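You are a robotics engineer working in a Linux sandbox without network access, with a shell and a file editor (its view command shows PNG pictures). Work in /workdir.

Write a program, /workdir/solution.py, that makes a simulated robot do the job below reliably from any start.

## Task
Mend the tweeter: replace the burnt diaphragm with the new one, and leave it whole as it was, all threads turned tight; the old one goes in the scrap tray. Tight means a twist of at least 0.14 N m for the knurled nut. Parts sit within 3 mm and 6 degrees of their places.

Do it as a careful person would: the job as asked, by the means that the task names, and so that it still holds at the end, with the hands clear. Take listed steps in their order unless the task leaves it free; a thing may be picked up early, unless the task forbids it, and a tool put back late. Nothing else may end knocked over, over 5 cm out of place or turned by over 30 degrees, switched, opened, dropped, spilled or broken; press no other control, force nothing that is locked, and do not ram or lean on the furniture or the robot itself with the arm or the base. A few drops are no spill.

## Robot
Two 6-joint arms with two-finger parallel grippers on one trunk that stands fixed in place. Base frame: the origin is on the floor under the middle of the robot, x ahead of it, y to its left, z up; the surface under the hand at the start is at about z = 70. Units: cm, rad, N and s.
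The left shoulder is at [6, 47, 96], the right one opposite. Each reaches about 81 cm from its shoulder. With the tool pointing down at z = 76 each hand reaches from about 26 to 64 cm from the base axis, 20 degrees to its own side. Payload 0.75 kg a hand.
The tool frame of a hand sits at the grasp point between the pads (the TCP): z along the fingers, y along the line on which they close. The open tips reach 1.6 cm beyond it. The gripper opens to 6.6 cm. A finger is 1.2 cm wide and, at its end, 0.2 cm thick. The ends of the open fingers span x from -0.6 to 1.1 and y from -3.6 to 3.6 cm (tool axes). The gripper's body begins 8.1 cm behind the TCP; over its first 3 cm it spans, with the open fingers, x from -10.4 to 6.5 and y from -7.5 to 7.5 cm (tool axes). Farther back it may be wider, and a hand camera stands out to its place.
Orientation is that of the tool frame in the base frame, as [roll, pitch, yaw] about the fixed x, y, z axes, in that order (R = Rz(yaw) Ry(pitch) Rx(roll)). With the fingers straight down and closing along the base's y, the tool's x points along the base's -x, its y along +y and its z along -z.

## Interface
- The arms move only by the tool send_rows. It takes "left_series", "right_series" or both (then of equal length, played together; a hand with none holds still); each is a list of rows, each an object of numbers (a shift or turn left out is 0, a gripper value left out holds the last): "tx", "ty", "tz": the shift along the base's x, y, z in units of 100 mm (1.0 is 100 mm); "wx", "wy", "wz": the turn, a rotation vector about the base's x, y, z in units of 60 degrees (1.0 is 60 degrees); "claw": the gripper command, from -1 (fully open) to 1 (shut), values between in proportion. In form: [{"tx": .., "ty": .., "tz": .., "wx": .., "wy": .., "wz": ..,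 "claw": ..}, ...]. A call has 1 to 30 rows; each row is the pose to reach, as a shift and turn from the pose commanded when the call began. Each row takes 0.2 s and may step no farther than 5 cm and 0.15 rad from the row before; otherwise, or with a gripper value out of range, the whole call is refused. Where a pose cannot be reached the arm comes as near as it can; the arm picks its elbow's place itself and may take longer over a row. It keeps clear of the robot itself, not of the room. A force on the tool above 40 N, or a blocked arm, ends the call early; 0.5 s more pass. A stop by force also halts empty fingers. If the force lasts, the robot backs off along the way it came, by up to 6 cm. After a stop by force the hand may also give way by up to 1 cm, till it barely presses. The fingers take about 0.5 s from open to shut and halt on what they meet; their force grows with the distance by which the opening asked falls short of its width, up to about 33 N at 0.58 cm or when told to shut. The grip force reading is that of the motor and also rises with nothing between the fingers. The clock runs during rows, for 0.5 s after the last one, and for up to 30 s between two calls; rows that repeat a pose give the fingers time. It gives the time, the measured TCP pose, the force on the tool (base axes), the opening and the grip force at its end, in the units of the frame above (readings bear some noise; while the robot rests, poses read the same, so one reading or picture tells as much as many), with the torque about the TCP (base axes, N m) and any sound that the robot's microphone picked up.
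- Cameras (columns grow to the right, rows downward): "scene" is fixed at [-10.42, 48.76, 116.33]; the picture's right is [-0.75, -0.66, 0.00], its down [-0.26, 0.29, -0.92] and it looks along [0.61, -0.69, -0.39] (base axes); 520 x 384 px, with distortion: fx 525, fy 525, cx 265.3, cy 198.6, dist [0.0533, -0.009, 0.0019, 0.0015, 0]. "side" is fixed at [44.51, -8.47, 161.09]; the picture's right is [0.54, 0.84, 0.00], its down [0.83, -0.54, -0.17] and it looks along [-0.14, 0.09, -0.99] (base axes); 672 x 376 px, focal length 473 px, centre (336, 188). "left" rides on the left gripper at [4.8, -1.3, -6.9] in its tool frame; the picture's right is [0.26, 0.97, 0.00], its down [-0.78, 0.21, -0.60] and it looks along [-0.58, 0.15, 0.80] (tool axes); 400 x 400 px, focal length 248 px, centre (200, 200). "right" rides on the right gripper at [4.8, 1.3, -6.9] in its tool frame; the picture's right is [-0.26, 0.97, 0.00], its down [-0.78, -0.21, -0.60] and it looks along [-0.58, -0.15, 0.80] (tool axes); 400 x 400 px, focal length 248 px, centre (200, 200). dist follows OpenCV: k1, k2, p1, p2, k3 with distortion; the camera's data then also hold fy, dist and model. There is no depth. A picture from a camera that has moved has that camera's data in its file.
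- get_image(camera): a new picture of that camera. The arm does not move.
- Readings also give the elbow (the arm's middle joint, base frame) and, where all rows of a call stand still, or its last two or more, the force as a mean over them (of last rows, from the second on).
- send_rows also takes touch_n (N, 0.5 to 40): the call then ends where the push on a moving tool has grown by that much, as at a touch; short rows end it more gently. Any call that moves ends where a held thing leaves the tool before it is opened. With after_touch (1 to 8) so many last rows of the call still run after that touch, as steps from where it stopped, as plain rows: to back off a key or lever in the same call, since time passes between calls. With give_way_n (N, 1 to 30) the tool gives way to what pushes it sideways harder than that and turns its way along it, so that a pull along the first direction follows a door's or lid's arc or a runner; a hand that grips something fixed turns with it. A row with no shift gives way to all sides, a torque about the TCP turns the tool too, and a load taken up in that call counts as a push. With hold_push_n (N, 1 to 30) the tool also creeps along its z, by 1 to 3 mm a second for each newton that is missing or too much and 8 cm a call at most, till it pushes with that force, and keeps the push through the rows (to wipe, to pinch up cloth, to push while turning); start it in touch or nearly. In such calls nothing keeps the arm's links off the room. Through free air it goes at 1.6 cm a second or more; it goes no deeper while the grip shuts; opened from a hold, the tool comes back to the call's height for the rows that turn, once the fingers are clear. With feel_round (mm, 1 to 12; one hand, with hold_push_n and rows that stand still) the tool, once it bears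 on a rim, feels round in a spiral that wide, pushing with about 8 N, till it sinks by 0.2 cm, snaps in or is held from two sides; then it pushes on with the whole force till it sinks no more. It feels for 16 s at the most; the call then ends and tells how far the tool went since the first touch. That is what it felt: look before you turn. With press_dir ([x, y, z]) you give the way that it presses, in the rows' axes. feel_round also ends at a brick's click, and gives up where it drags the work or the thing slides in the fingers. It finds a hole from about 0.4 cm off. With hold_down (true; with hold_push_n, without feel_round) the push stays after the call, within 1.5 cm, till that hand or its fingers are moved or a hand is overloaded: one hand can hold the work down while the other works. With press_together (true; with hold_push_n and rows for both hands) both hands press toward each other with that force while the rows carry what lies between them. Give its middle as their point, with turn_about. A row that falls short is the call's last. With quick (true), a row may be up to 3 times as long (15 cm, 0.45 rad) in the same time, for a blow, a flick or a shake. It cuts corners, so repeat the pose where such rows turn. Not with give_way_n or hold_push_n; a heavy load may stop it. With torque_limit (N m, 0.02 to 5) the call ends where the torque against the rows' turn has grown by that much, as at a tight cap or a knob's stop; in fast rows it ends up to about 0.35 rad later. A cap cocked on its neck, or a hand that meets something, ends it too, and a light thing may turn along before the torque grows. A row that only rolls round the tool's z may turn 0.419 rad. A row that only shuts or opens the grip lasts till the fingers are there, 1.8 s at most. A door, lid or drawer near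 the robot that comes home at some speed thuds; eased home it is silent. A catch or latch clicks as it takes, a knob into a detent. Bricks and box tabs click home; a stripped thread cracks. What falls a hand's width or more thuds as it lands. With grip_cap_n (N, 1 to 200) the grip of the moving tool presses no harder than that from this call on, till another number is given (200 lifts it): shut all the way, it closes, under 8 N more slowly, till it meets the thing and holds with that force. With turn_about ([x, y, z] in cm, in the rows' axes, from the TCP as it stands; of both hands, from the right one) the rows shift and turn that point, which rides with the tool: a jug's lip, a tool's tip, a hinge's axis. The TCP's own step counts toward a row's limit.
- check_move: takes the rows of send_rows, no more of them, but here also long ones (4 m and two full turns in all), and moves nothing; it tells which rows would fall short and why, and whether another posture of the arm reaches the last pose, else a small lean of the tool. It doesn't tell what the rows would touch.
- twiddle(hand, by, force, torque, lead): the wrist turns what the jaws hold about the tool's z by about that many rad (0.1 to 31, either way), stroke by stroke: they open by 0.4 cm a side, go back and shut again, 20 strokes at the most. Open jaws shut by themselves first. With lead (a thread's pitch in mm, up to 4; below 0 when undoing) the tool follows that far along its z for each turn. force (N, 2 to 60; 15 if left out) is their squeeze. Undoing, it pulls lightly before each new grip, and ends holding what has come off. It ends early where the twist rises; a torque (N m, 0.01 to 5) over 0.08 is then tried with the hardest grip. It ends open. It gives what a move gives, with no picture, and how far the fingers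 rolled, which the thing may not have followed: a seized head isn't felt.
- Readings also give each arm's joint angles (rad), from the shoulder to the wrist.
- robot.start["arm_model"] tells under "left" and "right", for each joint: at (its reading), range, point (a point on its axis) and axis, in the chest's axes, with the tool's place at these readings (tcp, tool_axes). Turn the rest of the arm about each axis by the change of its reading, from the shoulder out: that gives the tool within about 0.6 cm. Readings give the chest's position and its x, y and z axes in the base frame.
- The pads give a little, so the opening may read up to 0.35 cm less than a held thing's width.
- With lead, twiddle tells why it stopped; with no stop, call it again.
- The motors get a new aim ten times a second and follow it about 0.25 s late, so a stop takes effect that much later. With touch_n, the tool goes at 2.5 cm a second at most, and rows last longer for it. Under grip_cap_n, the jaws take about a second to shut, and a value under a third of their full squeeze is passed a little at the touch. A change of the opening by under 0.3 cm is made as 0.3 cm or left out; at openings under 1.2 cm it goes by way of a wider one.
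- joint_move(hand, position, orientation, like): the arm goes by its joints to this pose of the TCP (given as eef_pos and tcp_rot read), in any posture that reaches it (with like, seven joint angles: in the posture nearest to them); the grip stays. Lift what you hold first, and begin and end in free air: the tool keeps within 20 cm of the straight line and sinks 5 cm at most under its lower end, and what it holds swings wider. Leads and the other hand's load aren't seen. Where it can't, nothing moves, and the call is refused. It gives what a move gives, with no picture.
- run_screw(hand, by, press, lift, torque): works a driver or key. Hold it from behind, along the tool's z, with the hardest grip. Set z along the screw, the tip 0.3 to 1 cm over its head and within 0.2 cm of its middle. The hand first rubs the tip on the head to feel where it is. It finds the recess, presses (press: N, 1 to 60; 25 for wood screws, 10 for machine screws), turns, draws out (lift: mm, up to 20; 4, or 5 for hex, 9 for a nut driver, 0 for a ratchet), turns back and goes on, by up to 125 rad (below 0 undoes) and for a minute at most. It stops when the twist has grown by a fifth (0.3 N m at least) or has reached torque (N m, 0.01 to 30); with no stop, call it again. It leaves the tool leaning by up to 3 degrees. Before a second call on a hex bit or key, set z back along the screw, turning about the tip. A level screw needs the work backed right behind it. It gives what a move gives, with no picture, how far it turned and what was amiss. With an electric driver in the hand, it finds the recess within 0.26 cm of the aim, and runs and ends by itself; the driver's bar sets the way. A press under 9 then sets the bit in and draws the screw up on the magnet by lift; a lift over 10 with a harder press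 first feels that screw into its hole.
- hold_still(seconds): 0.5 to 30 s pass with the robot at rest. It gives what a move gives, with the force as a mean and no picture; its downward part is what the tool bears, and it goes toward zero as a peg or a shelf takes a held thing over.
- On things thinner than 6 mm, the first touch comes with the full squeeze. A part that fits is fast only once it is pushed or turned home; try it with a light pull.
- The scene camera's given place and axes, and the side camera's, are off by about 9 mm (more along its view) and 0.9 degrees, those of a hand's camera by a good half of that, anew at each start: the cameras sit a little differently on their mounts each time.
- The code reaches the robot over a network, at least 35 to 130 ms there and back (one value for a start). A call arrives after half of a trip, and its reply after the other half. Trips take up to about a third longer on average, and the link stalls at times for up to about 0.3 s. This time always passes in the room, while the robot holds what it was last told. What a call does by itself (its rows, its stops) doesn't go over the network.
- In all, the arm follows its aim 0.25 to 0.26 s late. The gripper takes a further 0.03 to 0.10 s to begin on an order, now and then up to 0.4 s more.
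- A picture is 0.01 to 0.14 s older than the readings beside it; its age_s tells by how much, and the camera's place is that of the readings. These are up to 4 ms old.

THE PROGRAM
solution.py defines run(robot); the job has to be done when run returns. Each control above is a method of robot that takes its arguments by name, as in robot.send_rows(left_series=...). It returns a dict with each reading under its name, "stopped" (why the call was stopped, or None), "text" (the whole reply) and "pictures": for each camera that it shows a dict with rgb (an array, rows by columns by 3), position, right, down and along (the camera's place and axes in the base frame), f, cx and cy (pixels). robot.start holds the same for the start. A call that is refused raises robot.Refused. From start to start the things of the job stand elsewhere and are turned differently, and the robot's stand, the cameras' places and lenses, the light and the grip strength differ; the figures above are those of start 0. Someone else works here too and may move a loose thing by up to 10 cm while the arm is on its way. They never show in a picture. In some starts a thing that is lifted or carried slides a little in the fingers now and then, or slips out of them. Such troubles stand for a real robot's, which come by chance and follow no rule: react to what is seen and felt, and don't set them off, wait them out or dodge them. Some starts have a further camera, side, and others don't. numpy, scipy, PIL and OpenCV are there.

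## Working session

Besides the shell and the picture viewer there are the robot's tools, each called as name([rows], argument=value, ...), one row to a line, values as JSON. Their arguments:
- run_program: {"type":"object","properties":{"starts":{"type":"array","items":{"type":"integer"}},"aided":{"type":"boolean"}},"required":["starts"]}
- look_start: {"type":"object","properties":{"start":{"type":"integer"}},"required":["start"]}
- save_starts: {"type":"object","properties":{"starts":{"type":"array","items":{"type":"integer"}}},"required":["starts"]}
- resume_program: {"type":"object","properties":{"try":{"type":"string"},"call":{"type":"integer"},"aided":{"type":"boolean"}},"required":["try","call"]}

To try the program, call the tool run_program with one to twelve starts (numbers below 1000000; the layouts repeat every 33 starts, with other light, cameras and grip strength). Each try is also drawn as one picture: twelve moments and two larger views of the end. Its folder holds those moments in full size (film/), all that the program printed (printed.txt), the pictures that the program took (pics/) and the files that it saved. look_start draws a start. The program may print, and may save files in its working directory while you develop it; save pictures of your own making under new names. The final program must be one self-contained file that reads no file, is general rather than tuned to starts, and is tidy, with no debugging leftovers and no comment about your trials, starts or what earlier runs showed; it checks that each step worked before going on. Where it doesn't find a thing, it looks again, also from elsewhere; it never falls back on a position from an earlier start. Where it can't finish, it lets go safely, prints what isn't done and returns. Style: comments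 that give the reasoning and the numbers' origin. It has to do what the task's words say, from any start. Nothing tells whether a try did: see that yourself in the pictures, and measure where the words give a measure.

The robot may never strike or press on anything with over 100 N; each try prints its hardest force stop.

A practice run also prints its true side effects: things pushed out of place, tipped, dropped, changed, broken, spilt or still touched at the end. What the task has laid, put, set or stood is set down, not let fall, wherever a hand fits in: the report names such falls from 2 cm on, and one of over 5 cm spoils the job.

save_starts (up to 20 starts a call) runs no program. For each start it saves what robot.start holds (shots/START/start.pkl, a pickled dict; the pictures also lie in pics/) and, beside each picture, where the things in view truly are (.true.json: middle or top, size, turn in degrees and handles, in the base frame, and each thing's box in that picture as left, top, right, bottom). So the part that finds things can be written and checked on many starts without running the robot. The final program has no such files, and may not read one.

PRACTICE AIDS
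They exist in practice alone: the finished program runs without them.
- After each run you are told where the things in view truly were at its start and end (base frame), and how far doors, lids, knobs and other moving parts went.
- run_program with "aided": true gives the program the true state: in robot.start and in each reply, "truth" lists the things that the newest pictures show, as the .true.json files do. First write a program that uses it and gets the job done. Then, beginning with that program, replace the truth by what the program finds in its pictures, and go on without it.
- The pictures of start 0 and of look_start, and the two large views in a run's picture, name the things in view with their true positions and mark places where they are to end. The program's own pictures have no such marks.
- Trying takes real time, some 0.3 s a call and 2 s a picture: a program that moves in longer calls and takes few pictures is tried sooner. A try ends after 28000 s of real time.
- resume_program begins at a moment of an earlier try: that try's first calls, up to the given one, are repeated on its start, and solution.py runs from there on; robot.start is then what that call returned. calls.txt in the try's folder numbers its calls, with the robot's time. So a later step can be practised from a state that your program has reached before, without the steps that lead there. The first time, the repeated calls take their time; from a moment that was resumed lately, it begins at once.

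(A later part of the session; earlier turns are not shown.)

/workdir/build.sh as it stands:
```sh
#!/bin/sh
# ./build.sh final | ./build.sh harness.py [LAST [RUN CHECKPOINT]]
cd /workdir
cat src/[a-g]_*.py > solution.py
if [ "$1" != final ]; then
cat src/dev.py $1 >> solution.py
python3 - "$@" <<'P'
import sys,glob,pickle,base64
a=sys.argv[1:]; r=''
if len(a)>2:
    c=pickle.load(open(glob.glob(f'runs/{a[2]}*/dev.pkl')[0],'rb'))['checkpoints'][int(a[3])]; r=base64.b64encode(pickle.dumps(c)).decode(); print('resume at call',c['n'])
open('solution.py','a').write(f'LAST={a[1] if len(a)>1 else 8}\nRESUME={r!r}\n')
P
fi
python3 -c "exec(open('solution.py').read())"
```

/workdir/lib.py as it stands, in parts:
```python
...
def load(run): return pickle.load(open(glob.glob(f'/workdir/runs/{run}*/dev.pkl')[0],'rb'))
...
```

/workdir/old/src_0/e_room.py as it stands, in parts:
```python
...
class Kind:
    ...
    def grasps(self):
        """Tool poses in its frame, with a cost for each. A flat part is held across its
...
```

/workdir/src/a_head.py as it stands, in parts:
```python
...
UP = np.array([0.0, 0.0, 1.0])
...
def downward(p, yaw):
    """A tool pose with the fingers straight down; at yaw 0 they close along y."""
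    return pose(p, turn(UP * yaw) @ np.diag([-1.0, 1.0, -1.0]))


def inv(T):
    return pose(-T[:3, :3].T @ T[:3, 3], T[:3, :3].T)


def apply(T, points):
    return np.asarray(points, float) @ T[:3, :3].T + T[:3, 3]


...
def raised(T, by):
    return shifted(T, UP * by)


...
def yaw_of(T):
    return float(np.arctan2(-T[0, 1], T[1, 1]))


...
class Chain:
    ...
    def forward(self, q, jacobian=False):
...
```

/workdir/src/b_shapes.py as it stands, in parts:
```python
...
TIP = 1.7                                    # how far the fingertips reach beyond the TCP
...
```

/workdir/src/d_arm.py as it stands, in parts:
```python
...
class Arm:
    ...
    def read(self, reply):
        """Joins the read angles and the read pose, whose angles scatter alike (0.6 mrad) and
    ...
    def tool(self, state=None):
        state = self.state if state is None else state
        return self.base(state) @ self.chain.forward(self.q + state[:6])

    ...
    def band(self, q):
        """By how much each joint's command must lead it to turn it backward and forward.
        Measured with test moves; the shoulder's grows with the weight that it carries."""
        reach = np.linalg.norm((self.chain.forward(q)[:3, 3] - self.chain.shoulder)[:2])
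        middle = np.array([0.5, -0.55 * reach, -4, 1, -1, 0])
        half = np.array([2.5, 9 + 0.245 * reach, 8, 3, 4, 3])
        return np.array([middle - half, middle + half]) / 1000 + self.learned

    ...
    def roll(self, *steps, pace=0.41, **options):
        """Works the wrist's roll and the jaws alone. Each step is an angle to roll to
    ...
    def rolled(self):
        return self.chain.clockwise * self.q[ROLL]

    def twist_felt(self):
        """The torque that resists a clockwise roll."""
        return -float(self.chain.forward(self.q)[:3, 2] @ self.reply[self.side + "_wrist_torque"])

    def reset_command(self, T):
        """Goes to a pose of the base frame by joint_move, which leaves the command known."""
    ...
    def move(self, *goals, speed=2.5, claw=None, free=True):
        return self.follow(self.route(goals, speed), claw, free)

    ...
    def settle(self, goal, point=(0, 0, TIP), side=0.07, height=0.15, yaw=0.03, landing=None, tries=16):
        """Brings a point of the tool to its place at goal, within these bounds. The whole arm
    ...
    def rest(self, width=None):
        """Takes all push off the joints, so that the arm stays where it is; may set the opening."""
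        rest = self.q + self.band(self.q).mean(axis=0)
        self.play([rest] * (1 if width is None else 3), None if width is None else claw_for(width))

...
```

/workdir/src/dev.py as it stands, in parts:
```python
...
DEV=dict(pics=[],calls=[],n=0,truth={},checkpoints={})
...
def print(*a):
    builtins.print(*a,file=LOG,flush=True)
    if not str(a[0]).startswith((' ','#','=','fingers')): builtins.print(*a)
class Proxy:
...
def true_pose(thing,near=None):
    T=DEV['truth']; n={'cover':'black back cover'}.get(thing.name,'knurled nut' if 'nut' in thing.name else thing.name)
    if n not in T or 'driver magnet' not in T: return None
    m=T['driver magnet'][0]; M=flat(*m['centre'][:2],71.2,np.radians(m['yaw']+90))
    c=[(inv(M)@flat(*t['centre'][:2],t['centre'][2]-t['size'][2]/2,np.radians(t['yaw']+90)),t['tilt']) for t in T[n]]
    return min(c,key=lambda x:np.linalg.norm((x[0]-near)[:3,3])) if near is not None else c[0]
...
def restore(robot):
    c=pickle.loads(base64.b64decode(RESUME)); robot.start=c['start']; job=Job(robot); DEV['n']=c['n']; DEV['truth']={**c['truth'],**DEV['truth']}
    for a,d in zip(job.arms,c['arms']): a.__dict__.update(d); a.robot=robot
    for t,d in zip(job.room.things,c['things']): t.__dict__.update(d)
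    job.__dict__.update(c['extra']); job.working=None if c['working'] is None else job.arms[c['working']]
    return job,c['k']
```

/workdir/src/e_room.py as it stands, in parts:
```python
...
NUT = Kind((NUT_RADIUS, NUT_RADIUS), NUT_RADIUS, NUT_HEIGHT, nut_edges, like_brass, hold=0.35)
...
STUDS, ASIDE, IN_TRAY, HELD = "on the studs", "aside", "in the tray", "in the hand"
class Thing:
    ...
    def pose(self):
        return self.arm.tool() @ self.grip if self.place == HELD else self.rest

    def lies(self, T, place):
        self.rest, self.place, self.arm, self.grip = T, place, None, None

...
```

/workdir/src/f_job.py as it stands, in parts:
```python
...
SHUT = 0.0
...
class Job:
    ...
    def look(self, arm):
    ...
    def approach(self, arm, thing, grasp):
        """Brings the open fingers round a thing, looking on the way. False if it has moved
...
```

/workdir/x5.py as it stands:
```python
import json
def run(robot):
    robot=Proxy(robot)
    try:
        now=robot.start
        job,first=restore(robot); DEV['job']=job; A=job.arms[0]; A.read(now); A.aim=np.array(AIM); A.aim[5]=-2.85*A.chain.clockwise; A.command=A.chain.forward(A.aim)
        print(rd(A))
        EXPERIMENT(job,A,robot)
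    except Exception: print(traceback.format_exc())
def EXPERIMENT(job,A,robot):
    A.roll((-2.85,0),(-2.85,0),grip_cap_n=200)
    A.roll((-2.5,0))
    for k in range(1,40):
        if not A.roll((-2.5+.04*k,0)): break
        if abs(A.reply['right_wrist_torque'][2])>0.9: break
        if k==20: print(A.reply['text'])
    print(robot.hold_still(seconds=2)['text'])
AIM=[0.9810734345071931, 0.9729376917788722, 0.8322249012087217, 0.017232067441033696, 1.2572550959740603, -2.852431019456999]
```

```bash
cd /workdir && for s in 7 8 21 9 31 3 5 6; do echo == $s; grep -n "roll\|checkpoint" runs/016_start$s/log.txt | awk '/checkpoint 0/{c=0;p=1} /checkpoint 1/{c=0;p=1} /checkpoint 2/{p=0} p&&/roll/{c++; if(c<=4) print}' | sed -E 's/F\[[^]]*\]//' | cut -c1-200; done; python3 - <<'P'
import json,glob
f=sorted(glob.glob('/workdir/shots/*/pics/*side*.true.json')+glob.glob('/workdir/shots/*/*side*.true.json'))[:3]
for x in f:
    d=json.load(open(x)); 
    d=d if isinstance(d,list) else d.get('things',d)
    for t in d:
        if 'nut' in t['name'] or 'magnet' in t['name']: print(x[15:25],t)
P
```

```text
== 7
24:   #42 t=56.1 roll 2.838 tool [-0.03 -2.99  7.68] w3.39 g0.1  M[0.12, -0.11, 0.03] lag[  0 -27  -9  -3   1  12] nut [ 0.  -3.   5.6] y-0 t0
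25:   #43 t=60.0 roll -2.836 tool [-0.01 -2.98  7.74] w2.05 g32.7  M[0.29, -0.06, -0.01] lag[  0 -26  -9  -1   1 -14] nut [ 0.  -3.   5.7] y-35 t0
26:   #44 t=64.7 roll 2.846 tool [ 0.06 -2.98  7.82] w3.36 g0.1  M[-0.04, 0.01, 0.03] lag[  0 -26  -5   2  -3   4] nut [ 0.  -3.   5.7] y-35 t0
27:   #45 t=68.8 roll -2.843 tool [ 0.04 -2.96  7.87] w2.05 g33.3  M[0.11, -0.09, -0.03] lag[  1 -25  -6  -1  -3  -7] nut [ 0.  -3.   5.7] y-69 t0
52:   #76 t=134.5 roll 2.839 tool [0.01 3.08 7.88] w3.36 g0.1  M[-0.06, 0.09, 0.0] lag[  1 -31 -10  -2   2  11] nut [-0.1  3.   5.6] y-0 t0
53:   #77 t=138.5 roll -2.833 tool [0.07 3.09 7.93] w2.05 g32.9  M[0.25, 0.09, -0.03] lag[  1 -31 -10   0   4 -17] nut [-0.1  3.   5.7] y-35 t0
54:   #78 t=142.2 roll 2.838 tool [0.09 3.13 8.16] w3.36 g0.0  M[0.2, -0.08, 0.02] lag[  1 -28  -7   0  -2  12] nut [-0.1  3.   5.7] y-34 t0
56:   #84 t=151.1 roll -2.836 tool [0.04 3.11 7.86] w2.05 g33.0  M[0.04, 0.11, -0.02] lag[  1 -31  -8  -2  -3 -14] nut [0.  3.  5.7] y-70 t0
== 8
25:   #52 t=66.2 roll 2.842 tool [-0.01 -3.01  7.73] w3.4 g0.0  M[-0.08, 0.1, -0.02] lag[  0 -28  -6   0   1   8] nut [ 0.  -3.   5.6] y-0 t0
26:   #53 t=70.2 roll -2.833 tool [-0.05 -3.03  7.79] w2.05 g32.9  M[0.33, 0.1, -0.05] lag[  0 -26  -7  -2   0 -17] nut [ 0.  -3.   5.7] y-35 t0
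27:   #54 t=74.1 roll 2.841 tool [-0.01 -3.03  7.76] w3.37 g0.2  M[-0.01, -0.04, 0.03] lag[  0 -24 -12  -1   6   9] nut [ 0.  -3.   5.7] y-35 t0
28:   #55 t=78.3 roll -2.843 tool [-0.03 -3.02  7.83] w2.05 g32.6  M[-0.07, 0.05, -0.02] lag[  0 -26  -6  -2  -1  -7] nut [ 0.  -3.   5.7] y-69 t0
55:   #88 t=150.2 roll 2.839 tool [-0.1   3.13  7.51] w3.4 g0.1  M[-0.03, -0.12, 0.01] lag[  1 -24 -25   0  10 -11] nut [0.  3.  5.6] y-0 t0
57:   #92 t=157.5 roll -2.835 tool [-0.05  3.07  7.92] w2.05 g33.1  M[0.08, -0.12, -0.02] lag[  2 -31   5   2  -9  15] nut [0.  3.  5.7] y-35 t0
58:   #93 t=161.7 roll 2.838 tool [-0.17  3.13  7.48] w3.37 g0.1  M[-0.09, -0.12, 0.0] lag[  1 -29 -15   2   6 -12] nut [0.  3.  5.7] y-35 t0
60:   #98 t=169.7 roll -2.833 tool [-0.1   3.12  8.05] w2.08 g33.2  M[0.29, 0.12, -0.04] lag[  2 -25  -6   1  -1  17] nut [-0.05  3.    5.7 ] y-72 t0
== 21
21:   #38 t=49.7 roll 2.834 tool [ 0.02 -3.03  7.7 ] w3.4 g0.1  M[-0.07, 0.0, 0.02] lag[  0 -25  -9   1  -1  16] nut [ 0.  -3.   5.6] y-0 t0
22:   #39 t=54.1 roll -2.835 tool [ 0.01 -3.01  7.75] w2.06 g33.7  M[0.3, -0.04, -0.05] lag[  0 -24  -9   1  -1 -15] nut [ 0.  -3.   5.7] y-34 t0
23:   #40 t=58.0 roll 2.845 tool [ 0.14 -2.92  7.87] w3.36 g0.0  M[-0.03, 0.07, -0.03] lag[  0 -24  -4   3  -1   5] nut [ 0.  -3.   5.7] y-34 t0
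24:   #41 t=61.9 roll -2.835 tool [ 0.15 -2.94  7.91] w2.06 g32.9  M[0.1, 0.06, -0.07] lag[  1 -23  -5   1  -2 -15] nut [ 0.  -3.   5.7] y-69 t0
49:   #71 t=129.6 roll 2.839 tool [0.04 2.95 7.69] w3.4 g0.1  M[-0.11, -0.06, -0.01] lag[ -2 -29  -4  -2   0 -11] nut [-0.1  3.   5.6] y-0 t0
50:   #72 t=133.6 roll -2.837 tool [-0.    3.    7.78] w2.06 g32.7  M[0.19, 0.14, -0.05] lag[ -3 -27  -6   0  -3  13] nut [0.05 3.   5.7 ] y-40 t0
51:   #73 t=137.4 roll 2.837 tool [0.14 2.86 7.99] w3.36 g0.2  M[0.04, 0.1, 0.0] lag[ -1 -27   1  -1  -3 -13] nut [0.05 3.   5.7 ] y-40 t0
52:   #74 t=141.3 roll -2.837 tool [0.12 2.7  8.  ] w2.04 g32.8  M[0.16, -0.01, -0.04] lag[ -4 -24  -3   0   6  13] nut [0.05 3.   5.7 ] y-76 t0
== 9
24:   #43 t=57.2 roll 2.837 tool [ 0.03 -3.03  7.7 ] w3.41 g0.1  M[-0.02, -0.05, 0.01] lag[  0 -30  -5  -2  -2  13] nut [ 0.  -3.   5.6] y-0 t0
25:   #44 t=61.3 roll -2.838 tool [-0.02 -3.01  7.74] w2.05 g33.4  M[0.14, 0.05, 0.0] lag[ -1 -29  -5  -2  -3 -12] nut [ 0.  -3.   5.7] y-34 t0
26:   #45 t=65.1 roll 2.843 tool [ 0.14 -3.01  7.73] w3.35 g0.0  M[-0.09, 0.1, -0.04] lag[  0 -31  -3   2   1   7] nut [ 0.  -3.   5.7] y-34 t0
27:   #46 t=69.1 roll -2.835 tool [ 0.11 -2.97  7.79] w2.05 g33.4  M[-0.06, 0.21, -0.02] lag[  1 -29  -4  -2   1 -15] nut [ 0.  -3.   5.7] y-69 t0
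55:   #81 t=143.7 roll 2.841 tool [-0.03  3.01  7.39] w3.41 g0.1  M[0.06, 0.04, 0.02] lag[  1 -33 -14   2   8  -9] nut [0.  3.  5.6] y-0 t0
57:   #87 t=152.9 roll -2.835 tool [0.14 2.78 8.4 ] w2.05 g32.9  M[0.11, -0.16, -0.01] lag[  2 -31   6   0  -9  15] nut [0.1 3.  5.7] y-37 t0
58:   #88 t=156.7 roll 2.835 tool [0.04 2.73 8.39] w3.35 g0.1  M[-0.2, -0.07, 0.02] lag[  0 -28  -2   2  -4 -15] nut [0.1 3.  5.7] y-37 t0
60:   #93 t=164.9 roll -2.833 tool [-0.05  3.27  7.65] w2.08 g33.4  M[0.11, 0.13, -0.03] lag[  4 -33 -11  -1  -7  17] nut [0.  3.  5.7] y-74 t0
== 31
23:   #45 t=58.6 roll 2.834 tool [ 0.03 -2.92  7.87] w3.4 g0.0  M[-0.09, 0.08, 0.02] lag[  0 -28  -5  -1  -1  16] nut [ 0.  -3.   5.6] y-0 t0
24:   #46 t=62.6 roll -2.834 tool [ 0.08 -2.93  7.92] w2.05 g33.2  M[0.18, -0.13, 0.0] lag[  0 -28  -4   1  -2 -16] nut [ 0.  -3.   5.7] y-35 t0
25:   #47 t=66.2 roll 2.837 tool [ 0.06 -2.92  7.87] w3.34 g0.0  M[-0.12, 0.02, 0.01] lag[  0 -27  -8   1   3  13] nut [ 0.  -3.   5.7] y-34 t0
26:   #48 t=70.2 roll -2.837 tool [ 0.09 -2.92  7.95] w2.05 g32.9  M[0.02, 0.07, -0.01] lag[  1 -26  -8  -2   3 -13] nut [ 0.  -3.   5.7] y-70 t0
52:   #79 t=139.2 roll 2.837 tool [0.06 3.2  7.34] w3.4 g0.0  M[-0.01, 0.02, 0.01] lag[  3 -29 -16  -1  10 -13] nut [0.  3.  5.6] y-0 t0
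54:   #84 t=147.0 roll -2.833 tool [0.06 2.88 8.15] w2.05 g32.7  M[-0.21, -0.15, 0.01] lag[  0 -32   4  -2  -8  17] nut [0.  3.  5.7] y-36 t0
55:   #85 t=151.6 roll 2.836 tool [-0.02  3.03  7.86] w3.34 g0.0  M[-0.12, -0.05, 0.0] lag[  0 -31  -9   0  -3 -14] nut [0.  3.  5.7] y-35 t0
56:   #86 t=155.8 roll -2.843 tool [-0.01  3.02  7.97] w2.07 g33.0  M[-0.1, -0.25, -0.02] lag[  0 -26 -15   1   1   7] nut [0.  3.  5.7] y-70 t0
== 3
33:   #45 t=65.1 roll 2.837 tool [-0.16 -2.77  7.51] w3.39 g0.1  M[0.15, 0.08, -0.01] lag[  1 -29  -8   1   0 -13] nut [ 0.  -3.   5.6] y-0 t0
35:   #51 t=74.2 roll -2.837 tool [-0.01 -2.98  7.94] w2.06 g32.8  M[-0.34, 0.01, -0.02] lag[  0 -28  -6  -4  -1  13] nut [ 0.  -3.   5.7] y-35 t0
36:   #52 t=78.7 roll 2.844 tool [ 0.05 -2.94  8.06] w3.36 g0.1  M[-0.01, 0.02, 0.03] lag[  0 -27  -4  -1  -5  -6] nut [ 0.  -3.   5.7] y-34 t0
37:   #53 t=82.8 roll -2.836 tool [ 0.06 -3.02  8.12] w2.06 g33.3  M[-0.16, 0.2, -0.03] lag[  0 -27  -2  -4  -4  14] nut [ 0.  -3.   5.7] y-70 t0
62:   #80 t=149.6 roll 2.836 tool [-0.03  3.04  7.8 ] w3.36 g0.0  M[-0.1, -0.06, 0.05] lag[  1 -28  -4  -1  -1 -14] nut [0.  3.  5.6] y-0 t0
63:   #81 t=153.7 roll -2.833 tool [-0.01  3.08  7.85] w2.06 g33.3  M[-0.2, -0.02, 0.0] lag[  2 -28  -3  -1  -4  17] nut [0.  3.  5.7] y-34 t0
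64:   #82 t=157.3 roll 2.839 tool [0.04 3.01 7.88] w3.36 g0.0  M[0.06, 0.16, 0.03] lag[  1 -27  -3  -1   0 -11] nut [0.  3.  5.7] y-34 t0
65:   #83 t=161.3 roll -2.840 tool [0.02 3.   7.97] w2.06 g33.7  M[-0.04, 0.18, -0.02] lag[  1 -25  -4  -1   0  10] nut [0.  3.  5.7] y-69 t0
== 5
21:   #38 t=51.8 roll 2.837 tool [ 0.08 -3.04  7.65] w3.4 g0.0  M[-0.04, -0.01, 0.03] lag[ -1 -24  -9   3   4  13] nut [ 0.  -3.   5.6] y-0 t0
22:   #39 t=55.8 roll -2.832 tool [ 0.01 -3.    7.72] w2.03 g33.3  M[0.29, -0.02, -0.01] lag[ -1 -23  -8   0   2 -18] nut [ 0.  -3.   5.7] y-36 t0
23:   #40 t=59.6 roll 2.839 tool [ 0.08 -2.97  7.74] w3.33 g0.1  M[-0.14, 0.1, -0.05] lag[ -1 -23  -7   2   3  11] nut [ 0.  -3.   5.7] y-36 t0
24:   #41 t=63.6 roll -2.837 tool [ 0.09 -2.95  7.8 ] w2.03 g33.4  M[0.22, 0.02, -0.05] lag[ -1 -23  -6   1   3 -13] nut [ 0.  -3.   5.7] y-70 t0
70:   #100 t=193.3 roll 2.839 tool [0.24 3.26 8.16] w3.36 g0.0  M[0.11, -0.09, 0.02] lag[  1 -27  -7   1   1  11] nut [0.  3.  5.6] y-0 t0
72:   #104 t=200.3 roll -2.834 tool [0.08 3.16 8.21] w2.04 g32.7  M[-0.25, 0.15, -0.03] lag[  0 -32   1   0  -6 -16] nut [0.  3.  5.7] y-36 t0
73:   #105 t=204.4 roll 2.844 tool [0.03 3.   7.98] w3.35 g0.0  M[0.15, -0.08, 0.05] lag[  0 -31  -9   1  -1   6] nut [0.  3.  5.7] y-35 t0
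74:   #106 t=208.4 roll -2.839 tool [0.05 3.12 8.2 ] w2.04 g32.9  M[-0.13, 0.13, -0.04] lag[  0 -33   1  -1  -8 -11] nut [0.  3.  5.7] y-69 t0
== 6
24:   #42 t=54.6 roll 2.840 tool [-0.05 -2.92  7.73] w3.41 g0.0  M[0.06, 0.02, -0.02] lag[ -1 -24  -6   0   2 -10] nut [ 0.  -3.   5.6] y-0 t0
25:   #43 t=58.6 roll -2.833 tool [-0.03 -2.92  7.77] w2.05 g32.7  M[-0.07, 0.07, -0.08] lag[  0 -24  -4  -1  -1  17] nut [ 0.  -3.   5.7] y-38 t0
26:   #44 t=62.5 roll 2.842 tool [ 0.04 -2.9   7.79] w3.35 g0.0  M[0.07, 0.01, 0.0] lag[  0 -24  -4   2   0  -8] nut [ 0.  -3.   5.7] y-38 t0
27:   #45 t=66.5 roll -2.832 tool [-0.01 -2.93  7.84] w2.08 g32.9  M[-0.15, -0.04, -0.04] lag[  1 -23  -4  -3  -1  18] nut [ 0.  -3.   5.7] y-73 t0
52:   #73 t=132.4 roll 2.836 tool [0.03 3.1  7.61] w3.38 g0.1  M[-0.03, 0.0, 0.0] lag[ -1 -24  -6   2  -1 -14] nut [0.  3.  5.6] y-0 t0
53:   #74 t=136.6 roll -2.845 tool [0.04 3.05 7.68] w2.05 g33.0  M[0.0, 0.18, -0.01] lag[ -1 -24  -4   0  -3   5] nut [0.  3.  5.7] y-35 t0
54:   #75 t=140.5 roll 2.843 tool [0.07 3.06 7.73] w3.35 g0.0  M[0.02, -0.03, -0.02] lag[  0 -22  -6   2   0  -7] nut [0.  3.  5.7] y-35 t0
55:   #76 t=144.5 roll -2.834 tool [0.03 2.99 7.78] w2.08 g32.9  M[0.12, 0.32, 0.02] lag[ -1 -22  -3  -2  -3  16] nut [0.  3.  5.7] y-69 t0
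0/pics/000 {'name': 'knurled nut', 'centre': [43.5, 1.0, 77.5], 'size': [2.2, 2.2, 1.4], 'yaw': -90.0, 'tilt': 0, 'foot_top_z': [76.8, 78.2], 'box': [373, 225, 386, 238]}
0/pics/000 {'name': 'knurled nut', 'centre': [43.5, -5.0, 77.5], 'size': [2.2, 2.2, 1.4], 'yaw': -90.0, 'tilt': 0, 'foot_top_z': [76.8, 78.2], 'box': [345, 244, 357, 257]}
0/pics/000 {'name': 'driver magnet', 'centre': [43.5, -2.0, 74.6], 'size': [9.0, 9.0, 6.9], 'yaw': -90.0, 'tilt': 0, 'foot_top_z': [71.2, 78.1], 'box': [331, 210, 397, 276]}
1/pics/000 {'name': 'knurled nut', 'centre': [43.5, 1.0, 77.5], 'size': [2.2, 2.2, 1.4], 'yaw': -90.0, 'tilt': 0, 'foot_top_z': [76.8, 78.2], 'box': [339, 134, 351, 146]}
1/pics/000 {'name': 'knurled nut', 'centre': [43.5, -5.0, 77.5], 'size': [2.2, 2.2, 1.4], 'yaw': -90.0, 'tilt': 0, 'foot_top_z': [76.8, 78.2], 'box': [369, 145, 381, 157]}
1/pics/000 {'name': 'driver magnet', 'centre': [43.5, -2.0, 74.6], 'size': [9.0, 9.0, 6.9], 'yaw': -90.0, 'tilt': 0, 'foot_top_z': [71.2, 78.1], 'box': [330, 125, 388, 182]}
10/pics/00 {'name': 'knurled nut', 'centre': [33.5, 1.0, 77.5], 'size': [2.2, 2.2, 1.4], 'yaw': -90.0, 'tilt': 0, 'foot_top_z': [76.8, 78.2], 'box': [300, 165, 313, 179]}
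10/pics/00 {'name': 'knurled nut', 'centre': [33.5, -5.0, 77.5], 'size': [2.2, 2.2, 1.4], 'yaw': -90.0, 'tilt': 0, 'foot_top_z': [76.8, 78.2], 'box': [334, 153, 347, 168]}
10/pics/00 {'name': 'driver magnet', 'centre': [33.5, -2.0, 74.6], 'size': [9.0, 9.0, 6.9], 'yaw': -90.0, 'tilt': 0, 'foot_top_z': [71.2, 78.1], 'box': [293, 150, 357, 210]}
```

```bash
cd /workdir && cat > x4.py <<'P'
def run(robot):
    robot=Proxy(robot)
    try:
        job,first=restore(robot); DEV['job']=job
        arm=job.arms[0]; nut=job.room.nuts[0]; nut.lies(nut.seat,STUDS)
        arm.state=np.array(STATE); arm.read(robot.r.start); job.working=arm
        arm.reset_command(arm.chain.forward(arm.q+arm.band(arm.q).mean(axis=0)))
        arm.rest(nut.kind.opening)
        def yaw():
            t=true_pose(nut,nut.seat); return np.degrees(yaw_of(t[0]))
        def place(angle,dx,h):
            arm.roll((angle,nut.kind.opening))
            G=downward(nut.seat[:3,3]+UP*(h+TIP),yaw_of(arm.tool()))@pose((-dx,0,0))
            arm.settle(G,side=0.05,height=0.08,yaw=1,tries=10); arm.rest()
            p=job.look(arm)
            arm.roll((angle,SHUT))
            return apply(inv(arm.tool()),nut.seat[:3,3]+UP*0.9)
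        def steps(angle,n,d):
            out=[]
            for k in range(1,n+1):
                arm.roll((angle+d*k,SHUT)); out.append(f"{arm.twist_felt():.2f}/{yaw():.0f}")
            return ' '.join(out)
        for angle,dx,h in TRIALS:
            at=place(angle,dx,h); y0=yaw()
            s=steps(angle,12,0.08); end=apply(inv(arm.tool()),nut.seat[:3,3]+UP*0.9); arm.rest(nut.kind.opening)
            print(f'T a{angle} dx{dx} h{h} at{at} end{end} y{y0:.0f}: {s} open {yaw():.0f}')
            a=angle+0.96; at=place(a,0.15,0.3); y0=yaw(); s=steps(a,5,-0.06)
            arm.roll((a-0.3-np.radians(max(-40-yaw(),0)),SHUT)); arm.rest(nut.kind.opening)
            print(f'U y{y0:.0f}: {s} -> {yaw():.0f}')
    except Exception: print(traceback.format_exc()[-700:])
    finally: DEV.pop('job',0); pickle.dump(DEV,open('dev.pkl','wb'))
TRIALS=[(-2.1,0,0.6),(-2.1,0.3,0.6),(-2.1,0,0.2),(-2.1,0.3,0.2),(-2.1,-0.15,0.45),(0,0,0.45),(1.2,0,0.45),(0,0.3,0.3)]
P
python3 - <<'P'
import pickle
d=pickle.load(open('/workdir/runs/016_start21/dev.pkl','rb'))
p=[x for x in d['pics'] if x['call']<229 and x['side']=='right'][-1]
print(p['call'])
open('/workdir/x4.py','a').write(f"STATE={p['state'].tolist()}\n")
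P
./build.sh x4.py 8 016_start21 6; sed -n 225,232p runs/016_start21/calls.txt | cut -c1-200
```

```text
203
resume at call 185
225 394.5 s send_rows
226 398.3 s send_rows
227 399.2 s send_rows
228 401.0 s send_rows
229 401.8 s joint_move
230 402.9 s send_rows
231 403.9 s send_rows
232 404.9 s send_rows
```

resume_program(try="016_start21", call=229, aided=true)

```text
start 21: the program ran to its end; ended at 685 s after 298 calls; force stops 0; side effects: none; picture: runs/017_start21/film.png
truly, at the start (base frame, cm): new diaphragm middle [40.2, -16.9, 72.0], turned -177.0 degrees; black back cover middle [38.5, -2.0, 76.0], turned -90.0 degrees; knurled nut middle [38.5, 1.0, 77.5], turned -90.0 degrees; knurled nut middle [38.5, -5.0, 77.5], turned -90.0 degrees; burnt diaphragm middle [38.5, -2.0, 75.2], turned -90.0 degrees; scrap top [36.9, 9.9, 71.6], turned 4.0 degrees; scrap tray middle [36.9, 9.9, 72.6], turned 4.0 degrees; driver magnet middle [38.5, -2.0, 74.6], turned -90.0 degrees; tweeter leaflet middle [56.0, -2.0, 84.5], turned -90.0 degrees; service board middle [46.0, -2.0, 71.0], turned -90.0 degrees; small yellow t-shirt middle [36.2, -42.1, 72.6], its own corners (two of the hem, then the upper outer ends) [[38.0, -42.9, 70.1], [34.6, -37.1, 70.1], [32.4, -33.4, 70.5], [42.8, -49.4, 70.1]], the middle of its top edge [36.1, -30.6, 70.1], 24% lying open
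truly, at the end (base frame, cm): new diaphragm middle [38.5, -2.0, 75.2], turned 90.0 degrees; black back cover middle [38.4, -2.1, 76.0], turned -90.0 degrees; knurled nut middle [29.2, -1.5, 71.9], turned -115.0 degrees; knurled nut middle [38.5, -5.1, 77.5], turned -135.0 degrees; burnt diaphragm middle [35.9, 10.7, 72.4], turned 95.0 degrees; scrap top [36.7, 10.0, 71.6], turned 4.0 degrees; driver magnet middle [38.5, -2.1, 74.6], turned -90.0 degrees; service board middle [46.0, -2.0, 71.0], turned -90.0 degrees; scrap tray middle [36.7, 10.0, 72.6], turned 4.0 degrees; tweeter leaflet middle [56.0, -2.0, 84.5], turned -90.0 degrees; small yellow t-shirt middle [36.2, -42.1, 72.6], its own corners (two of the hem, then the upper outer ends) [[38.0, -42.9, 70.1], [34.6, -37.1, 70.1], [32.4, -33.4, 70.5], [42.8, -49.4, 70.1]], the middle of its top edge [36.1, -30.6, 70.1], 24% lying open; paint brush middle [61.0, -38.0, 70.8], turned 5.0 degrees
T a-2.1 dx0 h0.6 at[0.01 0.02 1.42] end[ 0.06 -0.04  1.49] y-43: 0.05/-47 0.02/-51 0.05/-54 0.09/-59 0.11/-63 0.08/-66 0.08/-69 0.13/-72 0.14/-75 0.10/-77 0.07/-79 0.09/-80 open -80
U y-80: -0.07/-77 -0.02/-74 -0.04/-71 -0.05/-68 -0.05/-65 -> -44
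T a-2.1 dx0.3 h0.6 at[0.3  0.02 1.38] end[ 0.47 -0.11  1.49] y-44: 0.04/-47 0.05/-51 0.11/-55 0.09/-58 0.09/-62 0.10/-65 0.12/-68 0.09/-71 0.06/-73 0.12/-75 0.07/-77 0.10/-79 open -78
U y-78: -0.06/-76 -0.01/-74 -0.03/-71 -0.08/-68 -0.09/-65 -> -44
T a-2.1 dx0 h0.2 at[0.01 0.01 0.94] end[ 0.12 -0.07  1.06] y-44: 0.02/-48 0.09/-52 0.01/-55 0.04/-59 0.06/-63 0.12/-66 0.04/-70 0.03/-73 0.08/-75 0.10/-77 0.13/-80 0.08/-81 open -81
U y-81: -0.10/-78 -0.08/-75 -0.03/-72 -0.08/-69 -0.11/-65 -> -45
T a-2.1 dx0.3 h0.2 at[0.34 0.02 0.98] end[ 0.47 -0.12  1.12] y-44: 0.04/-47 0.07/-51 0.06/-55 0.08/-58 0.11/-62 0.12/-66 0.14/-68 0.03/-71 0.14/-74 0.10/-76 0.04/-78 0.15/-79 open -78
U y-78: -0.05/-76 -0.06/-74 -0.08/-71 -0.02/-68 -0.06/-65 -> -45
T a-2.1 dx-0.15 h0.45 at[-0.15 -0.03  1.3 ] end[-0.05 -0.06  1.4 ] y-45: -0.00/-48 0.02/-52 0.07/-56 0.07/-60 0.11/-64 0.09/-67 0.09/-71 0.09/-75 0.06/-77 0.09/-80 0.14/-82 0.11/-83 open -82
U y-82: -0.08/-79 -0.11/-76 -0.04/-73 -0.00/-69 -0.05/-66 -> -45
T a0 dx0 h0.45 at[ 0.02 -0.06  1.44] end[-0.04 -0.06  1.49] y-46: 0.07/-51 0.03/-56 0.08/-60 0.11/-65 0.13/-70 0.07/-73 0.18/-77 0.10/-81 0.07/-84 0.11/-86 0.08/-88 0.10/-89 open -88
U y-86: -0.05/-84 -0.05/-80 -0.12/-76 -0.04/-73 -0.05/-70 -> -45
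T a1.2 dx0 h0.45 at[0.01 0.01 1.36] end[-0.14  0.04  1.4 ] y-45: 0.03/-49 0.04/-53 0.05/-57 0.07/-61 0.06/-64 0.02/-66 0.08/-69 0.05/-70 0.17/-73 0.14/-76 0.12/-79 0.13/-83 open -82
U y-82: -0.04/-81 -0.09/-80 -0.04/-78 -0.06/-76 -0.03/-73 -> -50
T a0 dx0.3 h0.3 at[ 0.31 -0.02  1.19] end[ 0.35 -0.08  1.25] y-50: 0.08/-54 0.06/-59 0.09/-63 0.12/-68 0.10/-72 0.12/-75 0.19/-79 0.13/-83 0.12/-86 0.14/-89 0.16/-90 0.07/-91 open -90
U y-86: -0.14/-83 -0.11/-79 -0.03/-76 -0.06/-72 -0.03/-69 -> -45
```

```bash
cd /workdir && sed -n '264,305p' runs/016_start21/log.txt | cut -c1-215; echo; grep -n "roll" runs/016_start9/log.txt | sed -n '/#28[0-9] /p;/#29[0-9] /p' | cut -c1-215
```

```text
   #297 t=472.0 STOPPED stopped in row 3 (right hand): the torque grew by the amount asked; the commanded pose is now the measured one
   #298 t=472.8 reset moved [ 0.01 -0.   -0.  ] tool [ 0.   -3.    7.73] w2.06 g32.7 F[1.2, 2.8, -0.3] M[-0.05, 0.06, 0.05] lag[  0 -28  -4  -2  -1  12]
   #298 t=472.8 roll -2.783 tool [ 0.   -3.    7.73] w2.06 g32.7 F[1.2, 2.8, -0.3] M[-0.05, 0.06, 0.05] lag[  0 -28  -4  -2  -1  12] nut [ 0.05 -3.    5.6 ] y-90 t0
   #300 t=474.9 roll -2.777 tool [ 0.03 -2.98  7.7 ] w3.36 g0.0 F[4.7, 4.2, -1.0] M[-0.15, 0.12, -0.03] lag[ -1 -28  -6   1   3   0] nut [ 0.05 -3.    5.6 ] y-86 t0
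   #301 t=475.9 roll -2.781 tool [ 0.01 -3.    7.71] w2.06 g33.2 F[-1.9, -0.6, -2.5] M[0.09, -0.07, -0.01] lag[ -1 -29  -4  -1   0   3] nut [ 0.05 -3.    5.6 ] y-86 t0
   #302 t=476.9 roll -2.714 tool [-0.02 -2.99  7.72] w2.06 g32.9 F[0.7, -0.2, -0.8] M[0.0, 0.06, 0.09] lag[ -2 -28  -5   0   0  17] nut [ 0.05 -3.    5.6 ] y-88 t0
   #303 t=477.8 roll -2.632 tool [-0.02 -2.99  7.73] w2.06 g33.0 F[2.9, 2.2, 5.0] M[0.01, 0.02, 0.0] lag[ -2 -27  -7   0   2  15] nut [ 0.05 -3.    5.6 ] y-89 t0
   #304 t=478.8 roll -2.551 tool [-0.02 -2.99  7.75] w2.04 g32.6 F[2.3, 2.2, 2.6] M[-0.05, 0.02, 0.0] lag[ -2 -27  -6   1   1  14] nut [ 0.05 -3.    5.6 ] y-91 t0
   #305 t=479.8 roll -2.467 tool [-0.03 -3.    7.79] w2.06 g32.9 F[-0.6, 0.5, 0.1] M[-0.03, 0.05, 0.11] lag[ -2 -27  -5   1  -2  10] nut [ 0.05 -3.    5.6 ] y-91 t0
   #306 t=480.7 roll -2.392 tool [-0.02 -2.99  7.8 ] w2.06 g33.1 F[2.2, 2.2, 1.9] M[-0.04, 0.08, 0.22] lag[ -2 -25  -8   2   2  15] nut [ 0.05 -3.    5.6 ] y-94 t0
   #307 t=481.7 roll -2.311 tool [ 0.01 -2.99  7.82] w2.06 g32.4 F[-0.3, 2.0, 0.1] M[-0.1, 0.06, 0.21] lag[ -2 -25  -6   3   1  14] nut [ 0.05 -3.    5.6 ] y-96 t0
   #308 t=482.6 roll -2.235 tool [ 0.03 -3.    7.84] w2.06 g32.8 F[1.7, 1.9, -0.3] M[-0.1, 0.06, 0.18] lag[ -3 -24  -9   6   4  18] nut [ 0.05 -3.    5.6 ] y-99 t0
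   #309 t=483.6 roll -2.159 tool [ 0.07 -3.01  7.85] w2.06 g33.5 F[1.8, 3.5, -5.4] M[-0.11, 0.03, 0.22] lag[ -1 -24  -9   4   4  22] nut [ 0.05 -3.    5.6 ] y-102 t0
   #310 t=484.6 roll -2.077 tool [ 0.14 -3.03  7.83] w2.06 g32.9 F[2.0, -0.1, 4.9] M[-0.26, 0.09, 0.2] lag[  0 -25  -7   5   4  19] nut [ 0.05 -3.    5.6 ] y-104 t0
   #311 t=485.6 roll -1.989 tool [ 0.19 -3.08  7.85] w2.06 g33.0 F[0.9, -0.2, 0.8] M[-0.08, 0.09, 0.09] lag[  0 -24  -9   7   5  12] nut [ 0.05 -3.    5.6 ] y-107 t0
   #312 t=486.6 roll -1.910 tool [ 0.29 -3.14  7.88] w2.02 g32.6 F[2.0, 2.3, -0.8] M[-0.17, 0.06, 0.12] lag[  3 -23 -10   5   7  13] nut [ 0.05 -3.    5.6 ] y-107 t0
   #313 t=487.6 roll -1.831 tool [ 0.33 -3.23  7.91] w2.02 g32.7 F[-0.5, -6.0, -0.1] M[-0.02, -0.13, 0.16] lag[  4 -21 -12   6   6  13] nut [ 0.05 -3.    5.6 ] y-108 t0
   #314 t=488.6 roll -1.746 tool [ 0.42 -3.3   7.92] w1.95 g32.8 F[2.6, 1.0, -2.1] M[-0.01, -0.03, 0.14] lag[  5 -22  -9  12   3   9] nut [ 0.05 -3.    5.6 ] y-107 t0
   #315 t=489.7 roll -1.668 tool [ 0.56 -3.43  7.92] w1.85 g33.2 F[0.7, -3.6, -0.4] M[-0.08, -0.04, 0.06] lag[  9 -23  -7   8   0  10] nut [ 0.05 -3.    5.6 ] y-103 t0
   #316 t=490.7 roll -1.592 tool [ 0.63 -3.54  7.93] w1.76 g32.3 F[2.4, -3.4, 8.7] M[0.04, 0.04, 0.15] lag[ 11 -23  -6   9  -3  15] nut [ 0.05 -3.    5.6 ] y-102 t0
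   #317 t=492.1 STOPPED stopped in row 2 (right hand): the held thing left the tool; the commanded pose is now the measured one
   #318 t=492.8 reset moved [-0.   -0.01  0.  ] tool [ 1.15 -3.89  8.05] w0.0 g25.6 F[2.2, 2.0, -1.2] M[-0.15, 0.07, 0.01] lag[ -1 -28  -4   0  -1  -1]
   #318 t=492.8 roll -1.507 tool [ 1.15 -3.89  8.05] w0.0 g25.6 F[2.2, 2.0, -1.2] M[-0.15, 0.07, 0.01] lag[ -1 -28  -4   0  -1  -1] nut [ 0.05 -3.    5.6 ] y-104 t0
   #320 t=495.2 roll -1.507 tool [ 1.14 -3.89  8.  ] w3.4 g0.1 F[4.2, 5.5, -0.4] M[-0.15, 0.1, 0.01] lag[ -1 -28  -7   0   3   0] nut [ 0.05 -3.    5.6 ] y-105 t0
   #322 t=497.3 settle True calls 2 miss mm [ 0.5 -0.2  0.2] deg [-0.3 -0.1  0.1]
   #324 t=499.2 roll -1.495 tool [-0.03 -3.    7.76] w2.06 g32.4 F[0.2, 1.0, -0.1] M[-0.12, 0.09, -0.09] lag[ -1 -28  -6   3   0 -12] nut [ 0.05 -3.    5.6 ] y-105 t0
   #325 t=500.2 roll -1.438 tool [-0.06 -3.    7.79] w2.06 g33.0 F[-2.5, -2.5, -1.6] M[0.06, -0.03, 0.13] lag[ -1 -27  -6   3  -1  12] nut [ 0.05 -3.    5.6 ] y-106 t0
   #326 t=501.2 roll -1.361 tool [-0.06 -3.02  7.8 ] w2.06 g32.4 F[-2.6, -2.5, -1.7] M[0.1, -0.1, 0.11] lag[ -2 -27  -5   4  -3  14] nut [ 0.05 -3.    5.6 ] y-108 t0
   #327 t=502.2 roll -1.284 tool [-0.04 -3.03  7.8 ] w2.06 g32.9 F[-0.2, 0.5, -0.8] M[-0.1, 0.04, 0.17] lag[  0 -27  -6   1  -2  17] nut [ 0.05 -3.    5.6 ] y-111 t0
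   #328 t=503.4 roll -1.200 tool [-0.03 -3.05  7.8 ] w2.06 g32.9 F[-0.2, -1.2, -0.3] M[-0.12, 0.05, 0.15] lag[ -1 -28  -4   4  -5  14] nut [ 0.05 -3.    5.6 ] y-115 t0
   #329 t=504.5 roll -1.127 tool [-0.03 -3.07  7.78] w2.06 g33.4 F[1.2, 1.3, 1.4] M[-0.09, 0.2, 0.3] lag[  0 -27  -6   3  -3  20] nut [ 0.05 -3.    5.6 ] y-118 t0
   #330 t=505.4 roll -1.050 tool [-0.02 -3.1   7.76] w2.08 g33.2 F[-1.0, -3.2, -1.0] M[-0.09, -0.05, 0.31] lag[  0 -28  -6   2  -4  23] nut [ 0.05 -3.    5.6 ] y-121 t0
   #333 t=507.6 pic 61 r magnet not seen [(0.53, 47)]
   #333 t=507.6 pic 61 right nut (on the studs) 0.83/52 [-0.07 -2.95  5.49] y0.0 t0.3 d[-0.07  0.05 -0.14]  true [ 0.05 -3.    5.6 ] y-122 t0
=== checkpoint 7 at call 333 t=507.6
 #333 t=507.6 PLAN left nut on the studs: left grasp yaw -30 lean 0 -> [0.   3.   5.63] y-30.0 t0.0 on the studs
   #336 t=516.9 pic 62 left nut (aside) 0.92/52 [-9.22  0.43 -0.01] y0.2 t0.2 d[ 0.03 -0.05  0.04]  true [-9.31  0.34  0.  ] y-24 t0
   #338 t=518.4 pic 63 left nut (aside) 0.92/52 [-9.2   0.42 -0.01] y0.2 t0.1 d[ 0.02 -0.01  0.01]  true [-9.31  0.34  0.  ] y-24 t0
   #340 t=520.4 settle True calls 2 miss mm [-0.4  0.1  0.1] deg [0.1 0.1 0.1]
   #341 t=521.7 shut tool [-9.13  0.44  2.04] w2.08 g32.5 F[0.9, -2.2, -0.4] M[0.03, 0.1, -0.02] lag[  1 -27  -5  -2   1   8]
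   #342 t=523.3 push to [-9.13  0.44  3.24] tool [-9.21  0.66  2.94] w2.08 g33.2 F[3.1, -6.8, -4.5] M[-0.14, -0.05, 0.0] lag[  0 -54   1  -1   0   5]
   #343 t=523.3 pic 64 left nut (in the hand) 0.86/35 [-9.24  0.7   0.9 ] y0.0 t0.5 d[ 0.02 -0.    0.  ]  true [-9.31  0.54  0.9 ] y-24 t0

214:   #280 t=468.4 roll -2.849 tool [ 0.01 -3.01  7.95] w2.05 g32.7 F[4.8, 5.0, -0.3] M[-0.29, 0.14, -0.08] lag[  1 -33 -10   1   0  -1] nut [ 0.  -3.   5.7] y-33 t0
215:   #281 t=477.1 roll 2.834 tool [-0.03 -3.03  7.9 ] w2.05 g33.2 F[-5.4, -4.4, -0.2] M[-0.01, -0.21, 0.02] lag[  0 -33 -11   0   1  16] nut [ 0.  -3.   5.6] y1 t0
216:   #282 t=480.9 roll -2.835 tool [ 0.03 -2.93  7.96] w3.35 g0.0 F[-3.8, -3.2, -0.3] M[0.11, -0.04, 0.03] lag[  0 -32 -11   1   4 -15] nut [ 0.  -3.   5.6] y1 t0
217:   #283 t=481.9 roll -2.846 tool [ 0.02 -2.95  7.98] w2.05 g33.2 F[-5.3, -4.6, -0.6] M[0.12, -0.19, -0.05] lag[  0 -34  -7   1  -1  -4] nut [ 0.  -3.   5.6] y1 t0
220:   #285 t=484.6 roll -2.211 tool [ 0.01 -2.97  7.99] w2.05 g32.8 F[-2.1, -2.7, -7.0] M[-0.24, 0.04, -0.01] lag[  0 -32 -11   2   0   3] nut [-0.1 -3.   5.6] y-35 t0
221:   #287 t=486.8 roll -2.212 tool [ 0.05 -2.97  8.03] w3.35 g0.1 F[-1.8, -0.9, -1.8] M[-0.05, -0.05, 0.01] lag[  1 -32 -11   1   1   0] nut [-0.1 -3.   5.6] y-35 t0
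223:   #291 t=491.3 roll -2.216 tool [ 0.06 -2.97  7.7 ] w2.05 g33.1 F[4.7, 5.6, 0.1] M[-0.22, 0.07, 0.02] lag[  1 -33  -9   2   5   4] nut [-0.1 -3.   5.6] y-35 t0
224:   #292 t=492.4 roll -2.149 tool [ 0.02 -2.98  7.73] w2.05 g33.3 F[-4.1, -3.5, -3.4] M[-0.12, 0.07, 0.19] lag[  0 -33  -9   4   2  17] nut [-0.1 -3.   5.6] y-38 t0
225:   #293 t=493.4 roll -2.074 tool [ 0.05 -2.97  7.71] w2.05 g33.1 F[-0.6, -1.6, 0.0] M[-0.13, -0.1, 0.23] lag[  0 -33 -10   4   5  22] nut [-0.1 -3.   5.6] y-42 t0
226:   #294 t=494.5 roll -1.995 tool [ 0.04 -2.97  7.71] w2.05 g32.5 F[-1.4, -1.8, -0.1] M[-0.13, -0.15, 0.28] lag[  0 -32 -11   3   6  23] nut [-0.1 -3.   5.6] y-46 t0
```

```bash
cd /workdir && python3 - <<'P'
s=open('x4.py').read()
a=s.index("        for angle,dx,h in TRIALS:"); b=s.index("    except Exception")
s=s[:a]+'''        def undo(angle):
            at=place(angle,0.1,0.3); y0=yaw(); s=steps(angle,6,-0.05)
            arm.roll((angle-0.3-np.radians(max(-20-yaw(),0)),SHUT)); arm.rest(nut.kind.opening)
            print(f'U y{y0:.0f}: {s} -> {yaw():.0f}')
        def tw(**k):
            arm.read(robot.twiddle(hand=arm.side,**k)); print('TW',k,arm.reply['stopped'],[l for l in arm.reply['text'].split('\\n') if 'eef' not in l and 'joint' not in l and 'chest' not in l and 'elbow' not in l and 'tcp' not in l and 'left' not in l])
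            arm.reset_command(arm.chain.forward(arm.q+arm.band(arm.q).mean(axis=0))); arm.rest(nut.kind.opening); print('T after',yaw(),arm.rolled())
        place(-1.5,0,0.4); tw(by=2.5,force=30,torque=0.25,lead=0.7)
        undo(1.0)
        for pace,lim in ((0.1,0.25),(0.03,0.2),(0.4,0.3)):
            place(-1.5,0,0.4); y0=yaw(); ran=arm.roll((-1.5+min(28*pace,1.7),SHUT),pace=pace,torque_limit=lim); r=arm.rolled(); y=yaw(); arm.rest(nut.kind.opening)
            print(f'T pace {pace} limit {lim}: ran {ran} wrist {np.degrees(r+1.5):.0f} nut {y0:.0f} {y:.0f} {yaw():.0f}')
            undo(1.0)
        arm.move(raised(arm.tool(),3)); arm=job.arms[1]; arm.reset_command(arm.command)
        job.approach(arm,nut,NUT.grasps[0])
        for angle,dx,h in [(-1,0,0.45),(0.5,0,0.45)]:
            at=place(angle,dx,h); y0=yaw()
            s=steps(angle,18,0.08); end=apply(inv(arm.tool()),nut.seat[:3,3]+UP*0.9); arm.rest(nut.kind.opening)
            print(f'T left a{angle} dx{dx} h{h} at{at} end{end} y{y0:.0f}: {s} open {yaw():.0f}')
            undo(1.0)
'''+s[b:]
open('x5.py','w').write(s)
P
./build.sh x5.py 8 016_start21 6
```

```text
resume at call 185
```

resume_program(try="016_start21", call=229, aided=true)

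```text
start 21: the program ran to its end; ended at 638 s after 212 calls; force stops 0; side effects: none; picture: runs/018_start21/film.png
truly, at the start (base frame, cm): new diaphragm middle [40.2, -16.9, 72.0], turned -177.0 degrees; black back cover middle [38.5, -2.0, 76.0], turned -90.0 degrees; knurled nut middle [38.5, 1.0, 77.5], turned -90.0 degrees; knurled nut middle [38.5, -5.0, 77.5], turned -90.0 degrees; burnt diaphragm middle [38.5, -2.0, 75.2], turned -90.0 degrees; scrap top [36.9, 9.9, 71.6], turned 4.0 degrees; scrap tray middle [36.9, 9.9, 72.6], turned 4.0 degrees; driver magnet middle [38.5, -2.0, 74.6], turned -90.0 degrees; tweeter leaflet middle [56.0, -2.0, 84.5], turned -90.0 degrees; service board middle [46.0, -2.0, 71.0], turned -90.0 degrees; small yellow t-shirt middle [36.2, -42.1, 72.6], its own corners (two of the hem, then the upper outer ends) [[38.0, -42.9, 70.1], [34.6, -37.1, 70.1], [32.4, -33.4, 70.5], [42.8, -49.4, 70.1]], the middle of its top edge [36.1, -30.6, 70.1], 24% lying open
truly, at the end (base frame, cm): new diaphragm middle [38.6, -1.9, 75.2], turned 91.0 degrees; black back cover middle [38.5, -2.0, 76.0], turned -89.0 degrees; knurled nut middle [29.2, -1.5, 71.9], turned -115.0 degrees; knurled nut middle [38.6, -5.0, 77.5], turned -126.0 degrees; burnt diaphragm middle [35.9, 10.7, 72.4], turned 95.0 degrees; scrap top [36.7, 10.0, 71.6], turned 4.0 degrees; driver magnet middle [38.5, -2.0, 74.6], turned -89.0 degrees; service board middle [46.0, -2.0, 71.0], turned -90.0 degrees; scrap tray middle [36.7, 10.0, 72.6], turned 4.0 degrees; tweeter leaflet middle [56.0, -2.0, 84.5], turned -90.0 degrees; small yellow t-shirt middle [36.2, -42.1, 72.6], its own corners (two of the hem, then the upper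 outer ends) [[38.0, -42.9, 70.1], [34.6, -37.1, 70.1], [32.4, -33.4, 70.5], [42.8, -49.4, 70.1]], the middle of its top edge [36.1, -30.6, 70.1], 24% lying open; paint brush middle [61.0, -38.0, 70.8], turned 5.0 degrees; sponge middle [78.4, -20.7, 71.6]
TW {'by': 2.5, 'force': 30, 'torque': 0.25, 'lead': 0.7} None ['time: 421.6', 'right_wrist_force: [-4.0, -5.0, -0.6]', 'right_mean force: [-3.66, -5.01, -0.77]', 'right_wrist_torque: [0.1, -0.14, 0.05]', 'right_gripper_width: 3.36', 'right_grip_force: 0.0', 'fingers rolled: 2.496', 'strokes: 2']
T after -103.0 0.9950495119952936
U y-103: 0.03/-103 0.06/-103 0.00/-101 0.05/-100 -0.06/-98 -0.07/-96 -> -53
T pace 0.1 limit 0.25: ran True wrist 97 nut -53 -104 -102
U y-102: -0.01/-101 0.05/-100 -0.04/-99 -0.06/-98 -0.00/-97 -0.04/-95 -> -48
T pace 0.03 limit 0.2: ran True wrist 48 nut -48 -76 -76
U y-76: -0.02/-74 -0.05/-72 -0.05/-70 -0.04/-69 -0.02/-67 -0.05/-66 -> -26
T pace 0.4 limit 0.3: ran True wrist 96 nut -25 -94 -96
U y-98: -0.07/-97 -0.09/-95 -0.07/-95 -0.04/-93 -0.04/-92 -0.05/-91 -> -45
T left a-1 dx0 h0.45 at[-0.09 -0.09  0.96] end[-0.09  0.09  1.27] y-45: -0.00/-49 0.04/-54 0.03/-57 0.08/-61 0.01/-64 0.01/-65 0.05/-67 0.07/-69 0.07/-72 0.10/-75 0.10/-78 0.09/-81 0.06/-84 0.10/-86 0.17/-88 0.05/-89 0.15/-90 0.12/-92 open -90
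U y-79: -0.02/-78 0.02/-77 0.02/-75 -0.06/-74 -0.03/-71 -0.01/-69 -> -33
T left a0.5 dx0 h0.45 at[-0.14 -0.01  1.04] end[-0.1   0.06  1.47] y-38: 0.01/-41 0.04/-44 0.01/-47 0.11/-50 0.05/-54 0.02/-57 0.06/-61 0.07/-64 0.12/-68 0.08/-73 0.09/-77 0.11/-81 0.07/-85 0.12/-88 0.15/-91 0.17/-94 0.18/-96 0.12/-97 open -95
U y-91: -0.04/-88 -0.08/-85 -0.07/-83 -0.01/-80 -0.05/-78 0.03/-75 -> -37
```

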